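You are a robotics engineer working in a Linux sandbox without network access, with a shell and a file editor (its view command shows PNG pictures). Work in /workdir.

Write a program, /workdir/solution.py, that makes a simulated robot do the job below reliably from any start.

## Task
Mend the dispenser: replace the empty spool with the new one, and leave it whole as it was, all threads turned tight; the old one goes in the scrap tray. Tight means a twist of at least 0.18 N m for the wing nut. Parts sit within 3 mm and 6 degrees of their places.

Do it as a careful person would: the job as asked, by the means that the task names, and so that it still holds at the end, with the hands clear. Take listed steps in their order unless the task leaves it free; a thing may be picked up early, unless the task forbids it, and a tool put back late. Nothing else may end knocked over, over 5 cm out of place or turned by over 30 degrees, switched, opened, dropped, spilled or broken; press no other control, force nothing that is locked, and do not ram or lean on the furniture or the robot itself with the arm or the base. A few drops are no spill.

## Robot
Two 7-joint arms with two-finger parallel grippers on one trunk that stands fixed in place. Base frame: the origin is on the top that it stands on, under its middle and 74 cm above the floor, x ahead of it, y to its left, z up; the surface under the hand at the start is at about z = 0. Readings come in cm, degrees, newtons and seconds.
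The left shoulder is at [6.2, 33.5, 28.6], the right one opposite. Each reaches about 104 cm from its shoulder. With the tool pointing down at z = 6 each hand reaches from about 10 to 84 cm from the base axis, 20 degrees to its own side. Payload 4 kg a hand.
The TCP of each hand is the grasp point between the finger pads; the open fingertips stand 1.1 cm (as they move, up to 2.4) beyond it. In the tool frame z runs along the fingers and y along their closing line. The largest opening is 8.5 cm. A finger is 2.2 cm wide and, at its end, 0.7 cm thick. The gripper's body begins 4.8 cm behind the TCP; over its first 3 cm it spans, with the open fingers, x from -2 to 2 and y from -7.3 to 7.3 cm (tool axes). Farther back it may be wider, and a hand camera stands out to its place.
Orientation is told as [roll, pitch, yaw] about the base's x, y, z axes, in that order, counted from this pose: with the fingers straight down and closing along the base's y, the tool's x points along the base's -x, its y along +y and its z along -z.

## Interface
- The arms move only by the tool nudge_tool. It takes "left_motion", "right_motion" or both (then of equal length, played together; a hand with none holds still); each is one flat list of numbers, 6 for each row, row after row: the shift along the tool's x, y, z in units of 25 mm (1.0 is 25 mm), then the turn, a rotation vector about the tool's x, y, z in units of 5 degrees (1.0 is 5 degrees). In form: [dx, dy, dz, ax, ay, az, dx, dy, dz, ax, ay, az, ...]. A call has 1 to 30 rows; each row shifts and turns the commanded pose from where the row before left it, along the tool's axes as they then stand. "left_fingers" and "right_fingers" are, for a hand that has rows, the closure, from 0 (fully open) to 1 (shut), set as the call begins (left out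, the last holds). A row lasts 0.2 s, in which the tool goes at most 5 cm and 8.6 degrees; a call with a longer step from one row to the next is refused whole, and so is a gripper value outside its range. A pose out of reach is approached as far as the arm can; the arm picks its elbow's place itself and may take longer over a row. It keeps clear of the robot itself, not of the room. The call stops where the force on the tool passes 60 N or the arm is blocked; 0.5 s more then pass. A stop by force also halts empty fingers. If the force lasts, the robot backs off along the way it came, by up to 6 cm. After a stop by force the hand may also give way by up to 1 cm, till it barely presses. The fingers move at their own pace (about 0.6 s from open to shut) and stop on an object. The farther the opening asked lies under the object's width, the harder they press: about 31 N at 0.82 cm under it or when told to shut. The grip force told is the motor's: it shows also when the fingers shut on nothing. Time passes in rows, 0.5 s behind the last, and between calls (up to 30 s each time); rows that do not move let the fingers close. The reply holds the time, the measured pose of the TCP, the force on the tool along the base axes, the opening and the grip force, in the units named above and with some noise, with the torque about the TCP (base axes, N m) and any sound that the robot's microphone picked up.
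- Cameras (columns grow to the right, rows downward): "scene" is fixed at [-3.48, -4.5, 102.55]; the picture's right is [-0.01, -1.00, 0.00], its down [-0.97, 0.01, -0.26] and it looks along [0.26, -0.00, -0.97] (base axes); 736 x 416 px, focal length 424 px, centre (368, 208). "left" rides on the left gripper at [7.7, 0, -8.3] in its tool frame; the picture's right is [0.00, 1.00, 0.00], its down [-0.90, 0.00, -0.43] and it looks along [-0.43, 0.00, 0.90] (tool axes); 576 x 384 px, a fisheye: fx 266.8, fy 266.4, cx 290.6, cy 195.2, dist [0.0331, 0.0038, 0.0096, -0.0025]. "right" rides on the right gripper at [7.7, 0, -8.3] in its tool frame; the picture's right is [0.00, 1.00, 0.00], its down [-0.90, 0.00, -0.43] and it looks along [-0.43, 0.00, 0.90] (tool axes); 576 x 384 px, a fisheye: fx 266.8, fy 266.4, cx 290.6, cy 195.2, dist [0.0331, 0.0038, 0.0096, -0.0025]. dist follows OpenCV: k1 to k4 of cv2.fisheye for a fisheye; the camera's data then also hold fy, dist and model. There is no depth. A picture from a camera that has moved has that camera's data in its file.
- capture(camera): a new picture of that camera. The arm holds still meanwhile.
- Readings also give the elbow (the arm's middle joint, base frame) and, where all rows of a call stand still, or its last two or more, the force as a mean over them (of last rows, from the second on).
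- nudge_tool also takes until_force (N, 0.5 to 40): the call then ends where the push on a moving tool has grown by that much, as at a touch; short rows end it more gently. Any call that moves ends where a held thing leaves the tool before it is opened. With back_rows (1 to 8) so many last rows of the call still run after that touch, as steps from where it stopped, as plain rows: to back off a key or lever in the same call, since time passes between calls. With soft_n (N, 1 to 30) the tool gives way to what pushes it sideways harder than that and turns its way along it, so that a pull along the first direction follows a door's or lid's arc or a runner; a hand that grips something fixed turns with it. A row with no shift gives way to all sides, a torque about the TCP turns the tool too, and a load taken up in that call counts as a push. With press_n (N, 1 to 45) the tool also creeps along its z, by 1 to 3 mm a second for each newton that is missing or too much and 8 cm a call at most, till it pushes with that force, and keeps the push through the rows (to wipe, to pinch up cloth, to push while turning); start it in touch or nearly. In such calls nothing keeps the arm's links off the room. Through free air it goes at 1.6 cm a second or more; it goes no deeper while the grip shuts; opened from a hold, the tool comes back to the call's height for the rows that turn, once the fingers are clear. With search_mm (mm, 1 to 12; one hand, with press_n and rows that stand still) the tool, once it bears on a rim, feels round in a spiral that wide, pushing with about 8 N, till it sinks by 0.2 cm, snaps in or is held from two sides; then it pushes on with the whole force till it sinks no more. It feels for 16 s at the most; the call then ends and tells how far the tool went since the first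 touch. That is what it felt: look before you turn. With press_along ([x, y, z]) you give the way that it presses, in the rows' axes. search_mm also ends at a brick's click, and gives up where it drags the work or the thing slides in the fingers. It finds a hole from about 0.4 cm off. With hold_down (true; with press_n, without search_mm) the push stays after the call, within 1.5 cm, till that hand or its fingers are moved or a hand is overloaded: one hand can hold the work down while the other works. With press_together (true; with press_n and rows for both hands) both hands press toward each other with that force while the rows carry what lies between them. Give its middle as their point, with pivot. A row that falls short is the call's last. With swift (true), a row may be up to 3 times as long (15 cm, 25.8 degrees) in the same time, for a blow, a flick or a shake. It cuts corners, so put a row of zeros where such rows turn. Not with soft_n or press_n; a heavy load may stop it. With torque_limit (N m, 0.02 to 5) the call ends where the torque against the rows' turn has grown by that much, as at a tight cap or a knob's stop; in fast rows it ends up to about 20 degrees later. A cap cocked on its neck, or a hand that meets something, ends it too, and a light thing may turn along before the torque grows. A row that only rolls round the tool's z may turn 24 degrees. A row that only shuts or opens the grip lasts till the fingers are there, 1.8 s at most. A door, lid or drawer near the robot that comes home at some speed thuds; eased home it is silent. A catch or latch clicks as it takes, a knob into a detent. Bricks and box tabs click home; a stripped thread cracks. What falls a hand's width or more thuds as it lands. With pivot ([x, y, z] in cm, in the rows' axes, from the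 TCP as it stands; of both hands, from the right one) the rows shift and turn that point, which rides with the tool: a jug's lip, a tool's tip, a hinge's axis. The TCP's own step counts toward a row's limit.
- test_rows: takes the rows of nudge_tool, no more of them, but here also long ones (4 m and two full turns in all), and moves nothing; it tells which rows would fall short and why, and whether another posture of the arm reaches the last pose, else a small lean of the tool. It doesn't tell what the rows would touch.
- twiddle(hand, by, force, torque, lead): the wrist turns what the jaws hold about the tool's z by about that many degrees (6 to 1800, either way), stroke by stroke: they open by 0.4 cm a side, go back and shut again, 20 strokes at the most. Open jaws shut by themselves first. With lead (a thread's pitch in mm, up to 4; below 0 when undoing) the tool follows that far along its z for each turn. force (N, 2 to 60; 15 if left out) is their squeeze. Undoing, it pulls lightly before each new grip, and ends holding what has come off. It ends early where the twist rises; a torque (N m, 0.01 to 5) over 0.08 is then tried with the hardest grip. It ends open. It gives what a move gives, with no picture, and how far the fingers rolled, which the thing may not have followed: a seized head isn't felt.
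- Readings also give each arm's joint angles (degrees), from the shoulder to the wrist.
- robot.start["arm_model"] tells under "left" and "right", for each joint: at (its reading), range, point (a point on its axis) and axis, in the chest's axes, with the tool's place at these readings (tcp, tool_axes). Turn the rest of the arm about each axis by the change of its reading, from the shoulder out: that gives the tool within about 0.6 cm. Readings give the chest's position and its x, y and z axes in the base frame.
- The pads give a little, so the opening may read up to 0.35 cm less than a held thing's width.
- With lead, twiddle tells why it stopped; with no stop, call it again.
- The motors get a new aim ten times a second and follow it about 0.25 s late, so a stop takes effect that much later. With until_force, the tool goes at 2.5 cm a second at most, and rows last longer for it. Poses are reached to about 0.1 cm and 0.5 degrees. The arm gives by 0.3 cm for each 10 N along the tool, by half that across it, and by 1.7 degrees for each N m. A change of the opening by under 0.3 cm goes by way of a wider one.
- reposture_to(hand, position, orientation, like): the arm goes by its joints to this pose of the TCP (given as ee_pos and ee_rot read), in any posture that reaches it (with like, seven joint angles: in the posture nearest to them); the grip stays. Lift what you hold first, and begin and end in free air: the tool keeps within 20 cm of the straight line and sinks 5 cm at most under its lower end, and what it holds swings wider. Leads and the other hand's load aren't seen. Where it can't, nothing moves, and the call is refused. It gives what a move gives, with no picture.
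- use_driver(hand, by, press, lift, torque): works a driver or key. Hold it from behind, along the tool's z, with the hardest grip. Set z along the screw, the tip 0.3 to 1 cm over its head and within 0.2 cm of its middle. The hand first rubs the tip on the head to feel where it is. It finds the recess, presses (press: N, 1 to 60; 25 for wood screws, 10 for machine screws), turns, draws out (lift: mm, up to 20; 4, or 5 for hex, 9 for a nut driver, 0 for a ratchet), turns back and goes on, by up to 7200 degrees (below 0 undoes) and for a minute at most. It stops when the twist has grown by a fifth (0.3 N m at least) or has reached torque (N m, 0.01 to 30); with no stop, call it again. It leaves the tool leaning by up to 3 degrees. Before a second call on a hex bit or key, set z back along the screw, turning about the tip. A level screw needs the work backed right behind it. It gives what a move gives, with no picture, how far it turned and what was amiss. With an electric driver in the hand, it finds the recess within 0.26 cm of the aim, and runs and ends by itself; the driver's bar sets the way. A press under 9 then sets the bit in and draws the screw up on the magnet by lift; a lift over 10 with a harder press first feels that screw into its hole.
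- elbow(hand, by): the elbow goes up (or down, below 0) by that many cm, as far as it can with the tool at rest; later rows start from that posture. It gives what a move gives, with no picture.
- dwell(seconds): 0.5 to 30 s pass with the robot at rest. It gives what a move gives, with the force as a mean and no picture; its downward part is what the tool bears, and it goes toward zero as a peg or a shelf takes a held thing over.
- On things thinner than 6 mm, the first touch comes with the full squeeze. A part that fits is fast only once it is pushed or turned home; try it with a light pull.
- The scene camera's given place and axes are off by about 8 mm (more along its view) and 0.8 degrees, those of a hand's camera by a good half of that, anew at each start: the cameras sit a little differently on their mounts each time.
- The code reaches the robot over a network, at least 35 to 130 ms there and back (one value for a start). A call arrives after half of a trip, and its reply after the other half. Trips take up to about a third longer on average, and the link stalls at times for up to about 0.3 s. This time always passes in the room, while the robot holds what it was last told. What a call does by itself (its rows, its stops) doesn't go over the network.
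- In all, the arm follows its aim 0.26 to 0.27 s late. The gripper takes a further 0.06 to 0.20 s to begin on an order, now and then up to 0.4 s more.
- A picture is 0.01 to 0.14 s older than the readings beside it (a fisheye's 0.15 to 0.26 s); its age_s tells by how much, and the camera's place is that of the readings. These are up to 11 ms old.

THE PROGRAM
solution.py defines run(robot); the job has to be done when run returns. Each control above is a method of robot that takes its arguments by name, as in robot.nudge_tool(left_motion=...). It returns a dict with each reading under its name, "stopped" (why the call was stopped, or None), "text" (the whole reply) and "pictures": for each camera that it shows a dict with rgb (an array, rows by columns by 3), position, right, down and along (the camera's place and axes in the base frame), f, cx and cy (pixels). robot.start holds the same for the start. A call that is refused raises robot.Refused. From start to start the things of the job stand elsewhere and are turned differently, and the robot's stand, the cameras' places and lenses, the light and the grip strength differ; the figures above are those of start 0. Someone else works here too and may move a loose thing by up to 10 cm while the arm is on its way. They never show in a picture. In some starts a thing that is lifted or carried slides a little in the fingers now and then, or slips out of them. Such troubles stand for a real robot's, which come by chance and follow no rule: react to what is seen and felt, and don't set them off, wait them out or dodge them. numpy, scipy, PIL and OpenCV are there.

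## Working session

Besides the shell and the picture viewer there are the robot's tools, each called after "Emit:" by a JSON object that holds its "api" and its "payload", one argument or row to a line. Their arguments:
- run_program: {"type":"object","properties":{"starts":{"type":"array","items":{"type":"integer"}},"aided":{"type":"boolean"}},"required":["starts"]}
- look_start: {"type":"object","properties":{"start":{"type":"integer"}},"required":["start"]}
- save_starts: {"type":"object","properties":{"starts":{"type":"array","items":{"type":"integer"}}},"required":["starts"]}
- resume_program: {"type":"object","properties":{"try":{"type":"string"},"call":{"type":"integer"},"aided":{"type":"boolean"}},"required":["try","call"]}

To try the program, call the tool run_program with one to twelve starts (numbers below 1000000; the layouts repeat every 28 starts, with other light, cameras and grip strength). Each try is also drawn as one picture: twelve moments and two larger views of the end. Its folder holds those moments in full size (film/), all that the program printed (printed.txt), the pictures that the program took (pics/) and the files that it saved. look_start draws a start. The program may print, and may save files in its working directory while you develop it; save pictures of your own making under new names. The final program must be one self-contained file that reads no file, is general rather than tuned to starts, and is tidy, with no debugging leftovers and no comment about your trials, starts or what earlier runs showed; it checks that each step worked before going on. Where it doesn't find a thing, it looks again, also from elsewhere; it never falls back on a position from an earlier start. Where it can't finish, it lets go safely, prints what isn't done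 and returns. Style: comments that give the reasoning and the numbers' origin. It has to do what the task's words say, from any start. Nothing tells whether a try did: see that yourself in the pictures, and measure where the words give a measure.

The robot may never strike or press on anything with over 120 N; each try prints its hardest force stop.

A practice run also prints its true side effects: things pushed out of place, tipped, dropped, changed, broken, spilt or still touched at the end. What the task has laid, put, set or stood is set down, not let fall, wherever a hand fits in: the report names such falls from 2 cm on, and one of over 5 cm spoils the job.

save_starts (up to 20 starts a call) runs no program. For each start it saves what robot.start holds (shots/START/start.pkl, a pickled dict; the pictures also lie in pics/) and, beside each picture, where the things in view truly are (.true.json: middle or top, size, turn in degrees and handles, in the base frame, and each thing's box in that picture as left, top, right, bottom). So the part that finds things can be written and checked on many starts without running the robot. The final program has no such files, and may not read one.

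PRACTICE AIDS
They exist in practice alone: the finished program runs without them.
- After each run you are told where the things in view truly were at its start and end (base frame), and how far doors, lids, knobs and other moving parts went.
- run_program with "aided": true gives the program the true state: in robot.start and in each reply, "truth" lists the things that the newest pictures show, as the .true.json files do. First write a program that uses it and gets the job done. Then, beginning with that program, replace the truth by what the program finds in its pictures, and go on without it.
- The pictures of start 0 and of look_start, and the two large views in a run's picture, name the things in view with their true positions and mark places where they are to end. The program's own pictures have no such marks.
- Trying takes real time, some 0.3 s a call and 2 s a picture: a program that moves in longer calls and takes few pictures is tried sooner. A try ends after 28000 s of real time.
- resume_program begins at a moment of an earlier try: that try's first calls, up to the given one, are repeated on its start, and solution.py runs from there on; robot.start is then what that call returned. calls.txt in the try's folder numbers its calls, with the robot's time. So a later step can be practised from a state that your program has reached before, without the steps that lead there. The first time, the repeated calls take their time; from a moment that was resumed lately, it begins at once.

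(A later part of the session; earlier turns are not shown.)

View /tmp/m.png

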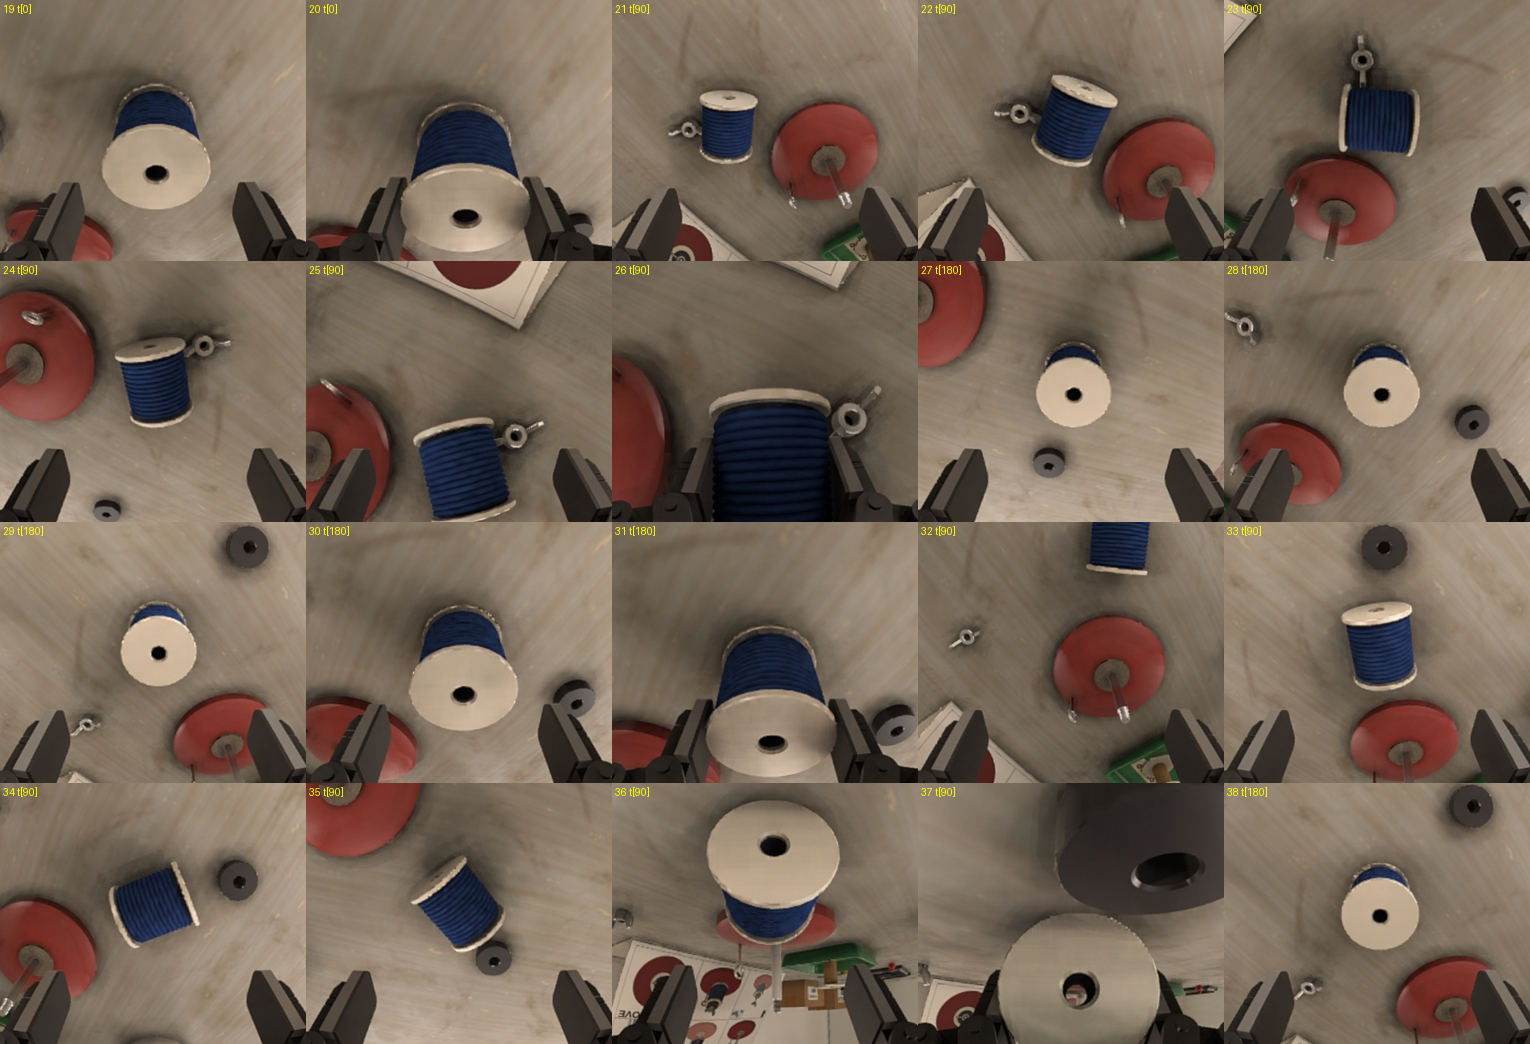

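```bash
cd /workdir; ls; wc -l src/*; cat src/a_head.py src/b_parts.py src/c_vision.py
```

```text
dev
pics
runs
shots
solution.py
src
start0
   52 src/a_head.py
   76 src/b_parts.py
    2 src/build.sh
  206 src/c_vision.py
  145 src/d_arm.py
   76 src/e_bench.py
  582 src/f_job.py
   84 src/z_debug.py
   28 src/z_exp.py
 1251 total
"""Mend the cord dispenser: wing nut and brake disc off, spools changed, disc and nut back on.

Lengths are in cm, angles in degrees, forces in N and torques in N m, all in the base frame.
"""
import math
from collections import namedtuple
from dataclasses import dataclass
from functools import cached_property
from itertools import chain

import cv2
import numpy as np
from scipy.ndimage import maximum_filter1d
from scipy.optimize import least_squares
from scipy.spatial.distance import cdist
from scipy.spatial.transform import Rotation

UP = np.array([0.0, 0.0, 1.0])


class Trouble(Exception):
    """A step did not work."""


def wrap(angle, period=360.0):
    return (angle + period / 2) % period - period / 2


def at(xy, z):
    return np.array([xy[0], xy[1], z], float)


def turned(vector):
    return Rotation.from_rotvec(vector, degrees=True).as_matrix()


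def apart(a, b):
    """Distance as seen from above."""
    return math.dist(a[:2], b[:2])


def spokes(n):
    """n level unit vectors, evenly spread."""
    angle = np.arange(n) * 2 * np.pi / n
    return np.column_stack([np.cos(angle), np.sin(angle), 0 * angle])


def lattice(n):
    """The level points with whole x and y from -n to n."""
    ticks = np.arange(-n, n + 1)
    return np.array([(x, y, 0) for x in ticks for y in ticks], float)


@dataclass(eq=False)
class Part:
    name: str
    height: float
    width: float
    least: float
    drums: list = ()
    rings: list = ()
    wires: list = ()
    leans: list = ((0, 0),)
    tint: tuple = ("blue", 0.0, 1.0)

    @cached_property
    def hull(self):
        rims = [r * spokes(16) + z * UP for r, *ends in self.drums for z in ends]
        return np.vstack([*rims, np.reshape(self.wires, (-1, 3)), 0 * UP, self.height * UP])

    @cached_property
    def spacing(self):
        return 0.1 + 0.035 * np.ptp(self.hull, axis=0).max()


class Body(namedtuple("Body", "part p R")):
    @property
    def middle(self):
        return self.p + self.R[:, 2] * self.part.height / 2

    @property
    def hull(self):
        return self.p + self.part.hull @ self.R.T

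    @property
    def bottom(self):
        return self.hull[:, 2].min()

    @property
    def top(self):
        return self.hull[:, 2].max()

    @property
    def lean(self):
        return math.degrees(math.acos(np.clip(self.R[2, 2], -1, 1)))

    @property
    def heading(self):
        return math.degrees(math.atan2(self.R[1, 0], self.R[0, 0]))

    def shifted(self, by):
        return self._replace(p=self.p + by)

    def rotated(self, turn):
        return Body(self.part, self.middle + turn @ (self.p - self.middle), turn @ self.R)

    def put(self, place):
        return self.shifted(place - at(self.middle, self.bottom))


def resting(part, place, lean=(0, 0)):
    return Body(part, np.zeros(3), Rotation.from_euler("zx", lean[::-1], degrees=True).as_matrix()).put(place)


WING = [(0.9, 1.03), (1.8, 2.2), (2.1, 2.1), (2.2, 1.5), (1.7, 0.6), (0.9, 0.15)]
WINGS = [((side * a[0], y, a[1]), (side * b[0], y, b[1])) for a, b in zip(WING, WING[1:]) for side in (-1, 1) for y in (-0.17, 0.17)]
FLANGES = [(2.81, 0.15, 0.3), (2.81, 5.5, 5.65)]
BORES = [(0.6, 0.0), (0.6, 5.8)]
RIM = [(7, 7, 2.5), (7, -7, 2.5), (-7, -7, 2.5), (-7, 7, 2.5)]
ROLLING = [(0, 0), (90, 0)]

FOOT = Part("dispenser", 1.5, 13.0, 0.4, [(6.48, 0.55, 1.13)], tint=("red", 0.3, 1))
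NEW = Part("new spool", 5.8, 5.6, 0.45, FLANGES + [(2.5, 0.3, 5.5)], BORES, leans=ROLLING, tint=("blue", 0.02, 1))
OLD = Part("empty spool", 5.8, 5.6, 0.4, FLANGES + [(1.0, 0.3, 5.5)], BORES, leans=ROLLING, tint=("blue", 0, 0.02))
DISC = Part("brake disc", 1.2, 3.7, 0.42, [(1.84, 0.0, 1.1)], [(0.55, 0.0), (0.55, 1.1)], leans=ROLLING)
NUT = Part("wing nut", 2.2, 1.75, 0.28, [(0.9, 0.0, 1.03)], [(0.44, 0.0), (0.44, 1.03), (0.9, 1.03)], WINGS,
           leans=[(0, 0), (90, 20), (90, -20), (122, 0)])
TRAY = Part("scrap tray", 2.5, 14.0, 0.35, wires=list(zip(RIM, RIM[1:] + RIM[:1])), tint=("green", 0.25, 1))


class View:
    def __init__(self, picture, mount, hidden=()):
        self.picture, self.mount, self.hidden = picture, mount, list(hidden)
        self.rgb = cv2.GaussianBlur(picture["rgb"].astype(np.float32), (0, 0), 0.6)
        self.remount(mount)
        self.clear = np.zeros(self.rgb.shape[:2], np.uint8)
        self.clear[3:-3, 3:-3] = 1
        for points in hidden:
            self.fill(self.clear, points, 0)

    def remount(self, mount):
        told = np.array([self.picture[name] for name in ("right", "down", "along")], float)
        self.eye = self.picture["position"] + told.T @ mount[:3]
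        self.axes = turned(mount[3:]) @ told

    def without(self, bodies):
        return View(self.picture, self.mount, self.hidden + [body.hull for body in bodies])

    def project(self, points):
        pic = self.picture
        local = (points - self.eye) @ self.axes.T
        off = np.hypot(local[..., 0], local[..., 1]) + 1e-9
        angle = np.minimum(np.arctan2(off, local[..., 2]), 1.4)
        if pic.get("model") == "fisheye":
            radius = angle * np.polyval([*pic["dist"][::-1], 1], angle**2)
        else:
            radius = np.tan(angle)
        scale = [pic["f"], pic.get("fy", pic["f"])]
        return local[..., :2] * (radius / off)[..., None] * scale + [pic["cx"], pic["cy"]]

    def fill(self, mask, points, value):
        return cv2.fillConvexPoly(mask, cv2.convexHull(np.rint(self.project(points)).astype(np.int32)), value)

    @staticmethod
    def sample(image, pixels):
        pixels = pixels.astype(np.float32)
        return cv2.remap(image, pixels[..., 0], pixels[..., 1], cv2.INTER_LINEAR)

    @cached_property
    def shades(self):
        return cv2.transform(self.rgb, np.array([[0.33, 0.33, 0.33], [0.7, -0.7, 0], [0.35, 0.35, -0.7]]))

    @cached_property
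    def grain(self):
        gx, gy = (cv2.Sobel(self.shades, cv2.CV_32F, *order) / 8 for order in ((1, 0), (0, 1)))
        xx, xy, yy = (cv2.GaussianBlur(product.sum(2), (0, 0), 0.8) for product in (gx * gx, gx * gy, gy * gy))
        total = xx + yy + (2.0 * math.sqrt(np.median(xx + yy)) + 1.5) ** 2
        return np.dstack([xx - yy, 2 * xy, total]) * (self.clear / total)[..., None]

    @cached_property
    def tints(self):
        r, g, b = np.moveaxis((self.rgb + 10) / (np.median(self.rgb, axis=(0, 1)) + 10), 2, 0)
        return {"red": r > 1.35 * np.maximum(g, b), "green": g > 1.2 * np.maximum(r, b), "blue": (b > 1.5 * r) & (b > 1.2 * g)}

    def hints(self, part, spots):
        pixels = self.project(spots)[None]
        tint, least, _ = part.tint
        if least:
            return self.sample(self.tints[tint] & self.clear, pixels).any()
        return (np.linalg.norm(self.sample(self.grain, pixels)[..., :2], axis=2) > 0.5).any()

    def share(self, body):
        inside = self.fill(np.zeros_like(self.clear), body.hull, 1) & self.clear
        return self.tints[body.part.tint[0]][inside > 0].sum() / max(inside.sum(), 1)


def outline(body, eye):
    part = body.part
    eye = body.R.T @ (eye - body.p)
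    points, ways = [], []

    def line(a, b):
        n = math.ceil(math.dist(a, b) / part.spacing / 1.5)
        ways.append(np.tile(np.subtract(b, a), (n, 1)) / n)
        points.append(a + ways[-1] * (np.arange(n)[:, None] + 0.5))

    def circle(r, z, shown):
        out = spokes(max(12, round(2 * np.pi * r / part.spacing)))
        out = out[shown(out @ eye > r)]
        points.append(r * out + z * UP)
        ways.append(out[:, [1, 0, 2]] * [-part.spacing, part.spacing, 0])

    for r, low, high in part.drums:
        circle(r, low, lambda side: side != (eye[2] < low))
        circle(r, high, lambda side: side != (eye[2] > high))
        if math.hypot(*eye[:2]) > r and high - low > part.spacing:
            for sign in (-1, 1):
                angle = math.atan2(eye[1], eye[0]) + sign * math.acos(r / math.hypot(*eye[:2]))
                line(*[(r * math.cos(angle), r * math.sin(angle), z) for z in (low, high)])
    for r, z in part.rings:
        circle(r, z, np.ones_like)
    for a, b in part.wires:
        line(a, b)
    points, ways = np.concatenate(points), np.concatenate(ways)
    ray = eye - points + 1e-9
    nearest = -(points[:, :2] * ray[:, :2]).sum(1) / (ray[:, :2] ** 2).sum(1)
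    seen = np.ones(len(points), bool)
    for r, low, high in part.drums:
        enter, leave = np.sort([(z - points[:, 2]) / ray[:, 2] for z in (low + 0.01, high - 0.01)], axis=0)
        enter = np.maximum(enter, 0)
        closest = points + np.clip(nearest, enter, leave)[:, None] * ray
        seen &= (leave < enter) | (np.hypot(closest[:, 0], closest[:, 1]) > r - 0.01)
    return body.p + points[seen] @ body.R.T, ways[seen] @ body.R.T


def drawn(view, body):
    points, ways = outline(body, view.eye)
    pixels = view.project(points)
    along = view.project(points + 0.1 * ways) - pixels
    length = np.linalg.norm(along, axis=1) + 1e-9
    return points, pixels, along[:, ::-1] * [1, -1] / length[:, None], length / length.sum()


def agreement(grain, normals):
    x, y = normals[..., 0], normals[..., 1]
    return grain[..., 0] * (x * x - y * y) + grain[..., 1] * 2 * x * y


Match = namedtuple("Match", "score body")


def best(matches):
    return max(matches, key=lambda match: match.score)


def slide(view, body, half=0.0):
    points, pixels, normals, weight = drawn(view, body)
    per_cm = np.array([view.project(points + step) - pixels for step in np.eye(3)[:2]], np.float32)
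    ticks = np.linspace(-half, half, 1 + 2 * math.ceil(half * np.abs(per_cm).max() / 2.0))
    shifts = np.stack(np.meshgrid(ticks, ticks), -1).reshape(-1, 2)
    grain = view.sample(view.grain, pixels + np.tensordot(shifts, per_cm, 1))
    score = agreement(grain, normals) @ weight / np.maximum(grain[..., 2] @ weight, 0.6)
    return Match(float(score.max()), body.shifted(at(shifts[score.argmax()], 0)))


def headings(body):
    if body.part is TRAY:
        return np.arange(0, 90, 7.5)
    if body.part is NUT:
        return range(0, 360 if body.lean > 20 else 180, 15)
    return range(0, 180, 12) if body.lean > 20 else [0]


def sweep(view, body, half):
    return best(slide(view, body.rotated(turned(yaw * UP)), half) for yaw in headings(body))


def edges(view, body, reach):
    points, pixels, normals, weight = drawn(view, body)
    steps = np.arange(-reach - 1, reach + 1.1, 0.5)
    line = pixels[:, None] + normals[:, None] * steps[:, None]
    shades = view.sample(view.shades, line)
    slope = np.linalg.norm(shades[:, 2:] - shades[:, :-2], axis=2)
    before, peak, after = slope[:, :-2], slope[:, 1:-1], slope[:, 2:]
    steps = steps[2:-2]
    agree = agreement(view.sample(view.grain, line[:, 2:-2]), normals[:, None])
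    merit = np.sqrt(peak) * agree * (peak >= before) * (peak > after) * (1 - 0.6 * (steps / reach) ** 2)
    pick = np.arange(len(points)), merit.argmax(1)
    offset = steps[pick[1]] + 0.25 * (after - before)[pick] / ((2 * peak - before - after)[pick] + 1e-6)
    good = (merit[pick] > 0) & (agree[pick] > 0.3)
    return points[good], (pixels + normals * offset[:, None])[good], normals[good], (weight / weight.max() * agree[pick])[good]


def fit(views, body, give, frame=np.eye(3), reaches=(3, 2), mount=None):
    give = np.r_[give, np.zeros(6) if mount is None else [0.4, 0.4, 0.6, 0.5, 0.5, 0.5]]
    free = give > 0
    first = np.copy(mount)

    def place(x):
        change = np.zeros(12)
        change[free] = x * give[free]
        if mount is not None:
            mount[:] = first + change[6:]
            for view in views:
                view.remount(mount)
        return body.rotated(turned(frame @ change[3:6])).shifted(frame @ change[:3])

    def misses(x, found, scale):
        now, out = place(x), [0.5 * x]
        for view, (local, pixels, normals, weight) in zip(views, found):
            miss = ((view.project(now.p + local @ now.R.T) - pixels) * normals).sum(1)
            out.append(np.sign(miss) * scale * np.sqrt(weight * np.log1p((miss / scale) ** 2)))
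        return np.concatenate(out)

    x = np.zeros(free.sum())
    for reach in reaches:
        now = place(x)
        found = [((points - now.p) @ now.R, *rest) for points, *rest in (edges(view, now, reach) for view in views)]
        x = least_squares(misses, x, args=(found, 0.3 * reach), method="lm", xtol=1e-3, ftol=1e-3).x
    now = place(x)
    return Match(float(np.median([slide(view, now).score for view in views])), now)


def tinted(views, body):
    _, low, high = body.part.tint
    return low <= max(view.share(body) for view in views) <= high


def bearing_of(views, body, axis):
    def score(yaw):
        turn = turned(yaw * UP)
        return sum(slide(view, Body(body.part, axis + turn @ (body.p - axis), turn @ body.R)).score for view in views)

    return max(range(0, 360, 4), key=score)
```

```bash
cd /workdir; cat src/d_arm.py src/e_bench.py
```

```text
TOOL_DOWN = np.diag([-1.0, 1.0, -1.0])
STILL = [0.0] * 6
OPEN = 8.5
WRIST = 30.95
SPAN = 25.5, 72.0


class Pose(namedtuple("Pose", "p yaw tilt", defaults=(0.0,))):
    @property
    def R(self):
        return Rotation.from_euler("yz", [-self.tilt, self.yaw], degrees=True).as_matrix() @ TOOL_DOWN

    def raised(self, by):
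        return self._replace(p=self.p + by * UP)

    def carry(self, body):
        return Body(body.part, self.p + self.R @ body.p, self.R @ body.R)


def fingertip(gap):
    return float(np.interp(gap, [1.7, 3.6, 5.4, 7.0, 8.5], [2.4, 2.35, 2.05, 1.65, 1.1]))


def hand(gap):
    tip, half = fingertip(gap), gap / 2
    blocks = [((-1.15, 1.15, half, half + 0.8, tip), (-1.15, 1.15, half, half + 1.7, tip - 3.8)),
              ((-1.5, 1.5, half, half + 2.6, tip - 3.4), (-2, 2, min(half, 1), 7.3, -4.8)),
              ((-2, 2, 0, 7.3, -4.8), (-2, 2, 0, 7.3, -7.8)),
              ((5, 9, 0, 4.5, -8.3), (5, 9, 0, 4.5, -11)),
              ((-4.5, 4.5, 0, 4.5, -9), (-4.5, 4.5, 0, 4.5, -25))]
    return np.array([[(x, side * y, z) for x0, x1, y0, y1, z in np.linspace(*block, 3)
                      for x in (x0, (x0 + x1) / 2, x1) for y in (y0, (y0 + y1) / 2, y1)] for block in blocks for side in (-1, 1)])


class Arm:
    def __init__(self, robot, side):
        self.robot, self.side, self.reading = robot, side, robot.start
        model = robot.start["arm_model"][side]
        self.shoulder = at(model["point"][0], robot.start["chest position"][2])
        self.roll_sign = -np.sign(np.dot(model["axis"][6], model["tool_axes"][2]))
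        self.resync()

    def read(self, name):
        return np.array(self.reading[f"{self.side}_{name}"], float)

    @property
    def p(self):
        return self.read("ee_pos")

    @property
    def R(self):
        return Rotation.from_euler("xyz", self.read("ee_rot"), degrees=True).as_matrix() @ TOOL_DOWN

    @property
    def gap(self):
        return float(self.read("finger_gap"))

    @property
    def twist(self):
        return self.pose.yaw - self.yaw_for(self.pose.p, 0)

    def carries(self, held):
        return Body(held.part, self.p + self.R @ held.p, self.R @ held.R)

    def takes(self, body):
        return Body(body.part, self.R.T @ (body.p - self.p), self.R.T @ body.R)

    def bearing(self, p):
        return math.degrees(math.atan2(p[1] - self.shoulder[1], p[0] - self.shoulder[0]))

    def yaw_for(self, p, twist):
        return self.bearing(p) - 180 + twist

    def span(self, pose):
        return np.linalg.norm(pose.p - WRIST * pose.R[:, 2] - self.shoulder)

    def resync(self):
        R = self.R
        yaw = math.degrees(math.atan2(-R[0, 1], R[1, 1]))
        near = self.yaw_for(self.p, self.roll_sign * self.read("joint angles")[6])
        self.aim = self.p, R
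        self.pose = Pose(self.p, near + wrap(yaw - near), math.degrees(math.asin(-R[2, 0])))

    def path(self, a, b, step, turn):
        ends = [(apart(pose.p, self.shoulder), math.radians(self.bearing(pose.p)), pose.p[2], pose.yaw, pose.tilt) for pose in (a, b)]
        out, around, rise, yaw, tilt = np.subtract(*ends)
        length = math.hypot(out, around * max(ends[0][0], ends[1][0]), rise)
        n = max(1, math.ceil(length / step - 1e-6), math.ceil(math.hypot(yaw, tilt) / turn - 1e-6))
        return [Pose(at(self.shoulder, z) + [r * math.cos(angle), r * math.sin(angle), 0], yaw, tilt)
                for r, angle, z, yaw, tilt in np.linspace(*ends, n + 1)[1:]]

    def rows(self, poses):
        (p, R), rows = self.aim, []
        for pose in poses:
            rows += [*(R.T @ (pose.p - p) / 2.5), *(Rotation.from_matrix(R.T @ pose.R).as_rotvec(degrees=True) / 5)]
            p, R = pose.p, pose.R
        return [float(value) for value in rows]

    def reaches(self, pose):
        over = pose._replace(p=at(pose.p, max(pose.p[2], self.pose.p[2], 25)))
        poses = [self.pose._replace(p=at(self.pose.p, over.p[2]))]
        poses += self.path(poses[0], over, 12, 30) + [pose]
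        return "fall short" not in self.robot.test_rows(**{f"{self.side}_motion": self.rows(poses)})["text"]

    def follow(self, poses, gap=None, **options):
        if gap is not None:
            options[f"{self.side}_fingers"] = float(np.clip(1 - gap / OPEN, 0, 1))
        for first in range(0, len(poses), 30):
            batch = poses[first:first + 30]
            self.reading = self.robot.nudge_tool(**{f"{self.side}_motion": self.rows(batch)}, **options)
            self.pose, self.aim = batch[-1], (batch[-1].p, batch[-1].R)
            done = not self.reading["stopped"] and "out of reach" not in self.reading["text"]
            if not done or "press_n" in options:
                self.resync()
            if not done:
                return False
        return True

    def move(self, *stops, step=2.5, turn=8.4, still=0, **options):
        poses = [self.pose]
        for stop in stops:
            poses += self.path(poses[-1], stop, step, turn)
        return self.follow(poses[1:] + poses[-1:] * still, **options)

    def go(self, *stops, **options):
        if not self.move(*stops, **options):
            raise Trouble(self.reading["stopped"] or "a place is out of reach")

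    def settle(self):
        for _ in range(4):
            miss = self.p - self.pose.p
            if np.linalg.norm(miss * [1, 1, 0.4]) < 0.08:
                break
            self.aim = self.pose.p + 0.6 * miss, self.pose.R
            self.follow([self.pose] * 2)

    def grip(self, gap):
        self.follow([self.pose] * 3, gap)

    def feel(self, depth, force=4):
        near = self.pose.raised(-max(0, depth - 1.2))
        poses = self.path(self.pose, near, 0.5, 8) + self.path(near, self.pose.raised(-depth), 0.15, 8)
        return not self.follow(poses, until_force=force)


CELL = 0.25
SPINDLE = 9.8
SEAT = {OLD: 2.1, NEW: 2.1, DISC: 7.9, NUT: 9.1}
POST = 5.4
WALL = 62.0
EYE = Part("guide eye", 0.3, 1.6, 0, [(0.8, 0.0, 0.3)], [(0.5, 0.15)])
FLOORS = {FOOT: 1.3, TRAY: 0.4}


class Bench:
    def __init__(self, shoulders):
        self.corner = np.array([-25.0, -115.0])
        self.cells = at(self.corner, 0) + np.moveaxis(np.mgrid[:420, :660, :1][..., 0], 0, -1) * CELL
        self.core = np.zeros(self.cells.shape[:2], bool)
        self.depth = np.full(self.core.shape, -99, np.float32)
        self.robot = [(2, 0, 7, 110)] + [(x, y, 5.5, 36) for x, y, _ in shoulders]
        self.bodies = {}

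    def around(self, place, radius):
        return np.linalg.norm(self.cells[..., :2] - place[:2], axis=2) < radius

    def survey(self, views):
        for view in views:
            pixels = view.project(self.cells)
            grain = view.sample(view.grain, pixels)
            coloured = view.sample(np.float32(sum(view.tints.values())), pixels) > 0.1
            plain = (np.hypot(grain[..., 0], grain[..., 1]) < 0.5) & (grain[..., 2] > 0.9) & ~coloured
            plain &= self.around(view.eye, 1.3 * view.eye[2])
            _, patches = cv2.connectedComponents(np.uint8(self.inside(plain) > 1.5))
            joined = patches[self.core | self.around(self.bodies[FOOT].p, 10)]
            self.core |= np.isin(patches, joined[joined > 0])
        bare = self.inside(~self.core) <= 2.1
        for x, y, radius, _ in self.robot:
            bare |= self.around(np.array([x, y]), radius + 2)
        for body in self.bodies.values():
            corners = np.rint((body.hull[:, 1::-1] - self.corner[::-1]) / CELL).astype(np.int32)
            bare |= self.inside(cv2.fillConvexPoly(np.ones(bare.shape, np.uint8), cv2.convexHull(corners), 0)) < 1.5
        self.depth = np.maximum(self.depth, self.inside(bare) - self.inside(~bare) - 0.6)

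    @staticmethod
    def inside(mask):
        return cv2.distanceTransform(np.uint8(mask), cv2.DIST_L2, 5) * CELL

    def bare(self, points):
        i, j = np.clip(np.rint((points[:, :2] - self.corner) / CELL), 0, np.subtract(self.depth.shape, 1)).astype(int).T
        return self.depth[i, j]

    def amid_table(self, body):
        return np.mean(self.bare(body.middle + (body.part.width / 2 + 4) * spokes(24)) > -0.7) > 0.3

    def columns(self, without):
        columns = list(self.robot)
        for part, body in self.bodies.items():
            x, y, _ = body.middle
            if part is FOOT:
                columns += [(x, y, 6.5, 1.3), (x, y, 2, 2.1), (x, y, 0.5, SPINDLE), (*(body.p + POST * body.R[:, 0])[:2], 0.8, 6.2)]
            elif part is TRAY:
                columns += [(*(body.p + body.R @ p)[:2], 0.5, 2.5) for a, b in part.wires for p in np.linspace(a, b, 10)]
            elif part is not without:
                columns += [(x, y, max(apart(p, body.middle) for p in body.hull), body.top)]
        return np.array(columns)

    def room(self, points, without=None, above=0.0):
        z, columns = points[:, 2], self.columns(without)
        columns = columns[columns[:, 3] > above + 0.1]
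        unknown = np.maximum(self.bare(points) + z / 2.7, z - 27)
        known = np.maximum(cdist(points[:, :2], columns[:, :2]) - columns[:, 2], z[:, None] - columns[:, 3])
        return np.min([unknown, known.min(1), WALL - points[:, 0]], axis=0)

    def floor(self, place):
        return next((z for part, z in FLOORS.items() if part in self.bodies and apart(place, self.bodies[part].p) < part.width / 2), 0.0)

    def on_spindle(self, body):
        return apart(body.middle, self.bodies[FOOT].p) < 1 and body.bottom > 1.7
```

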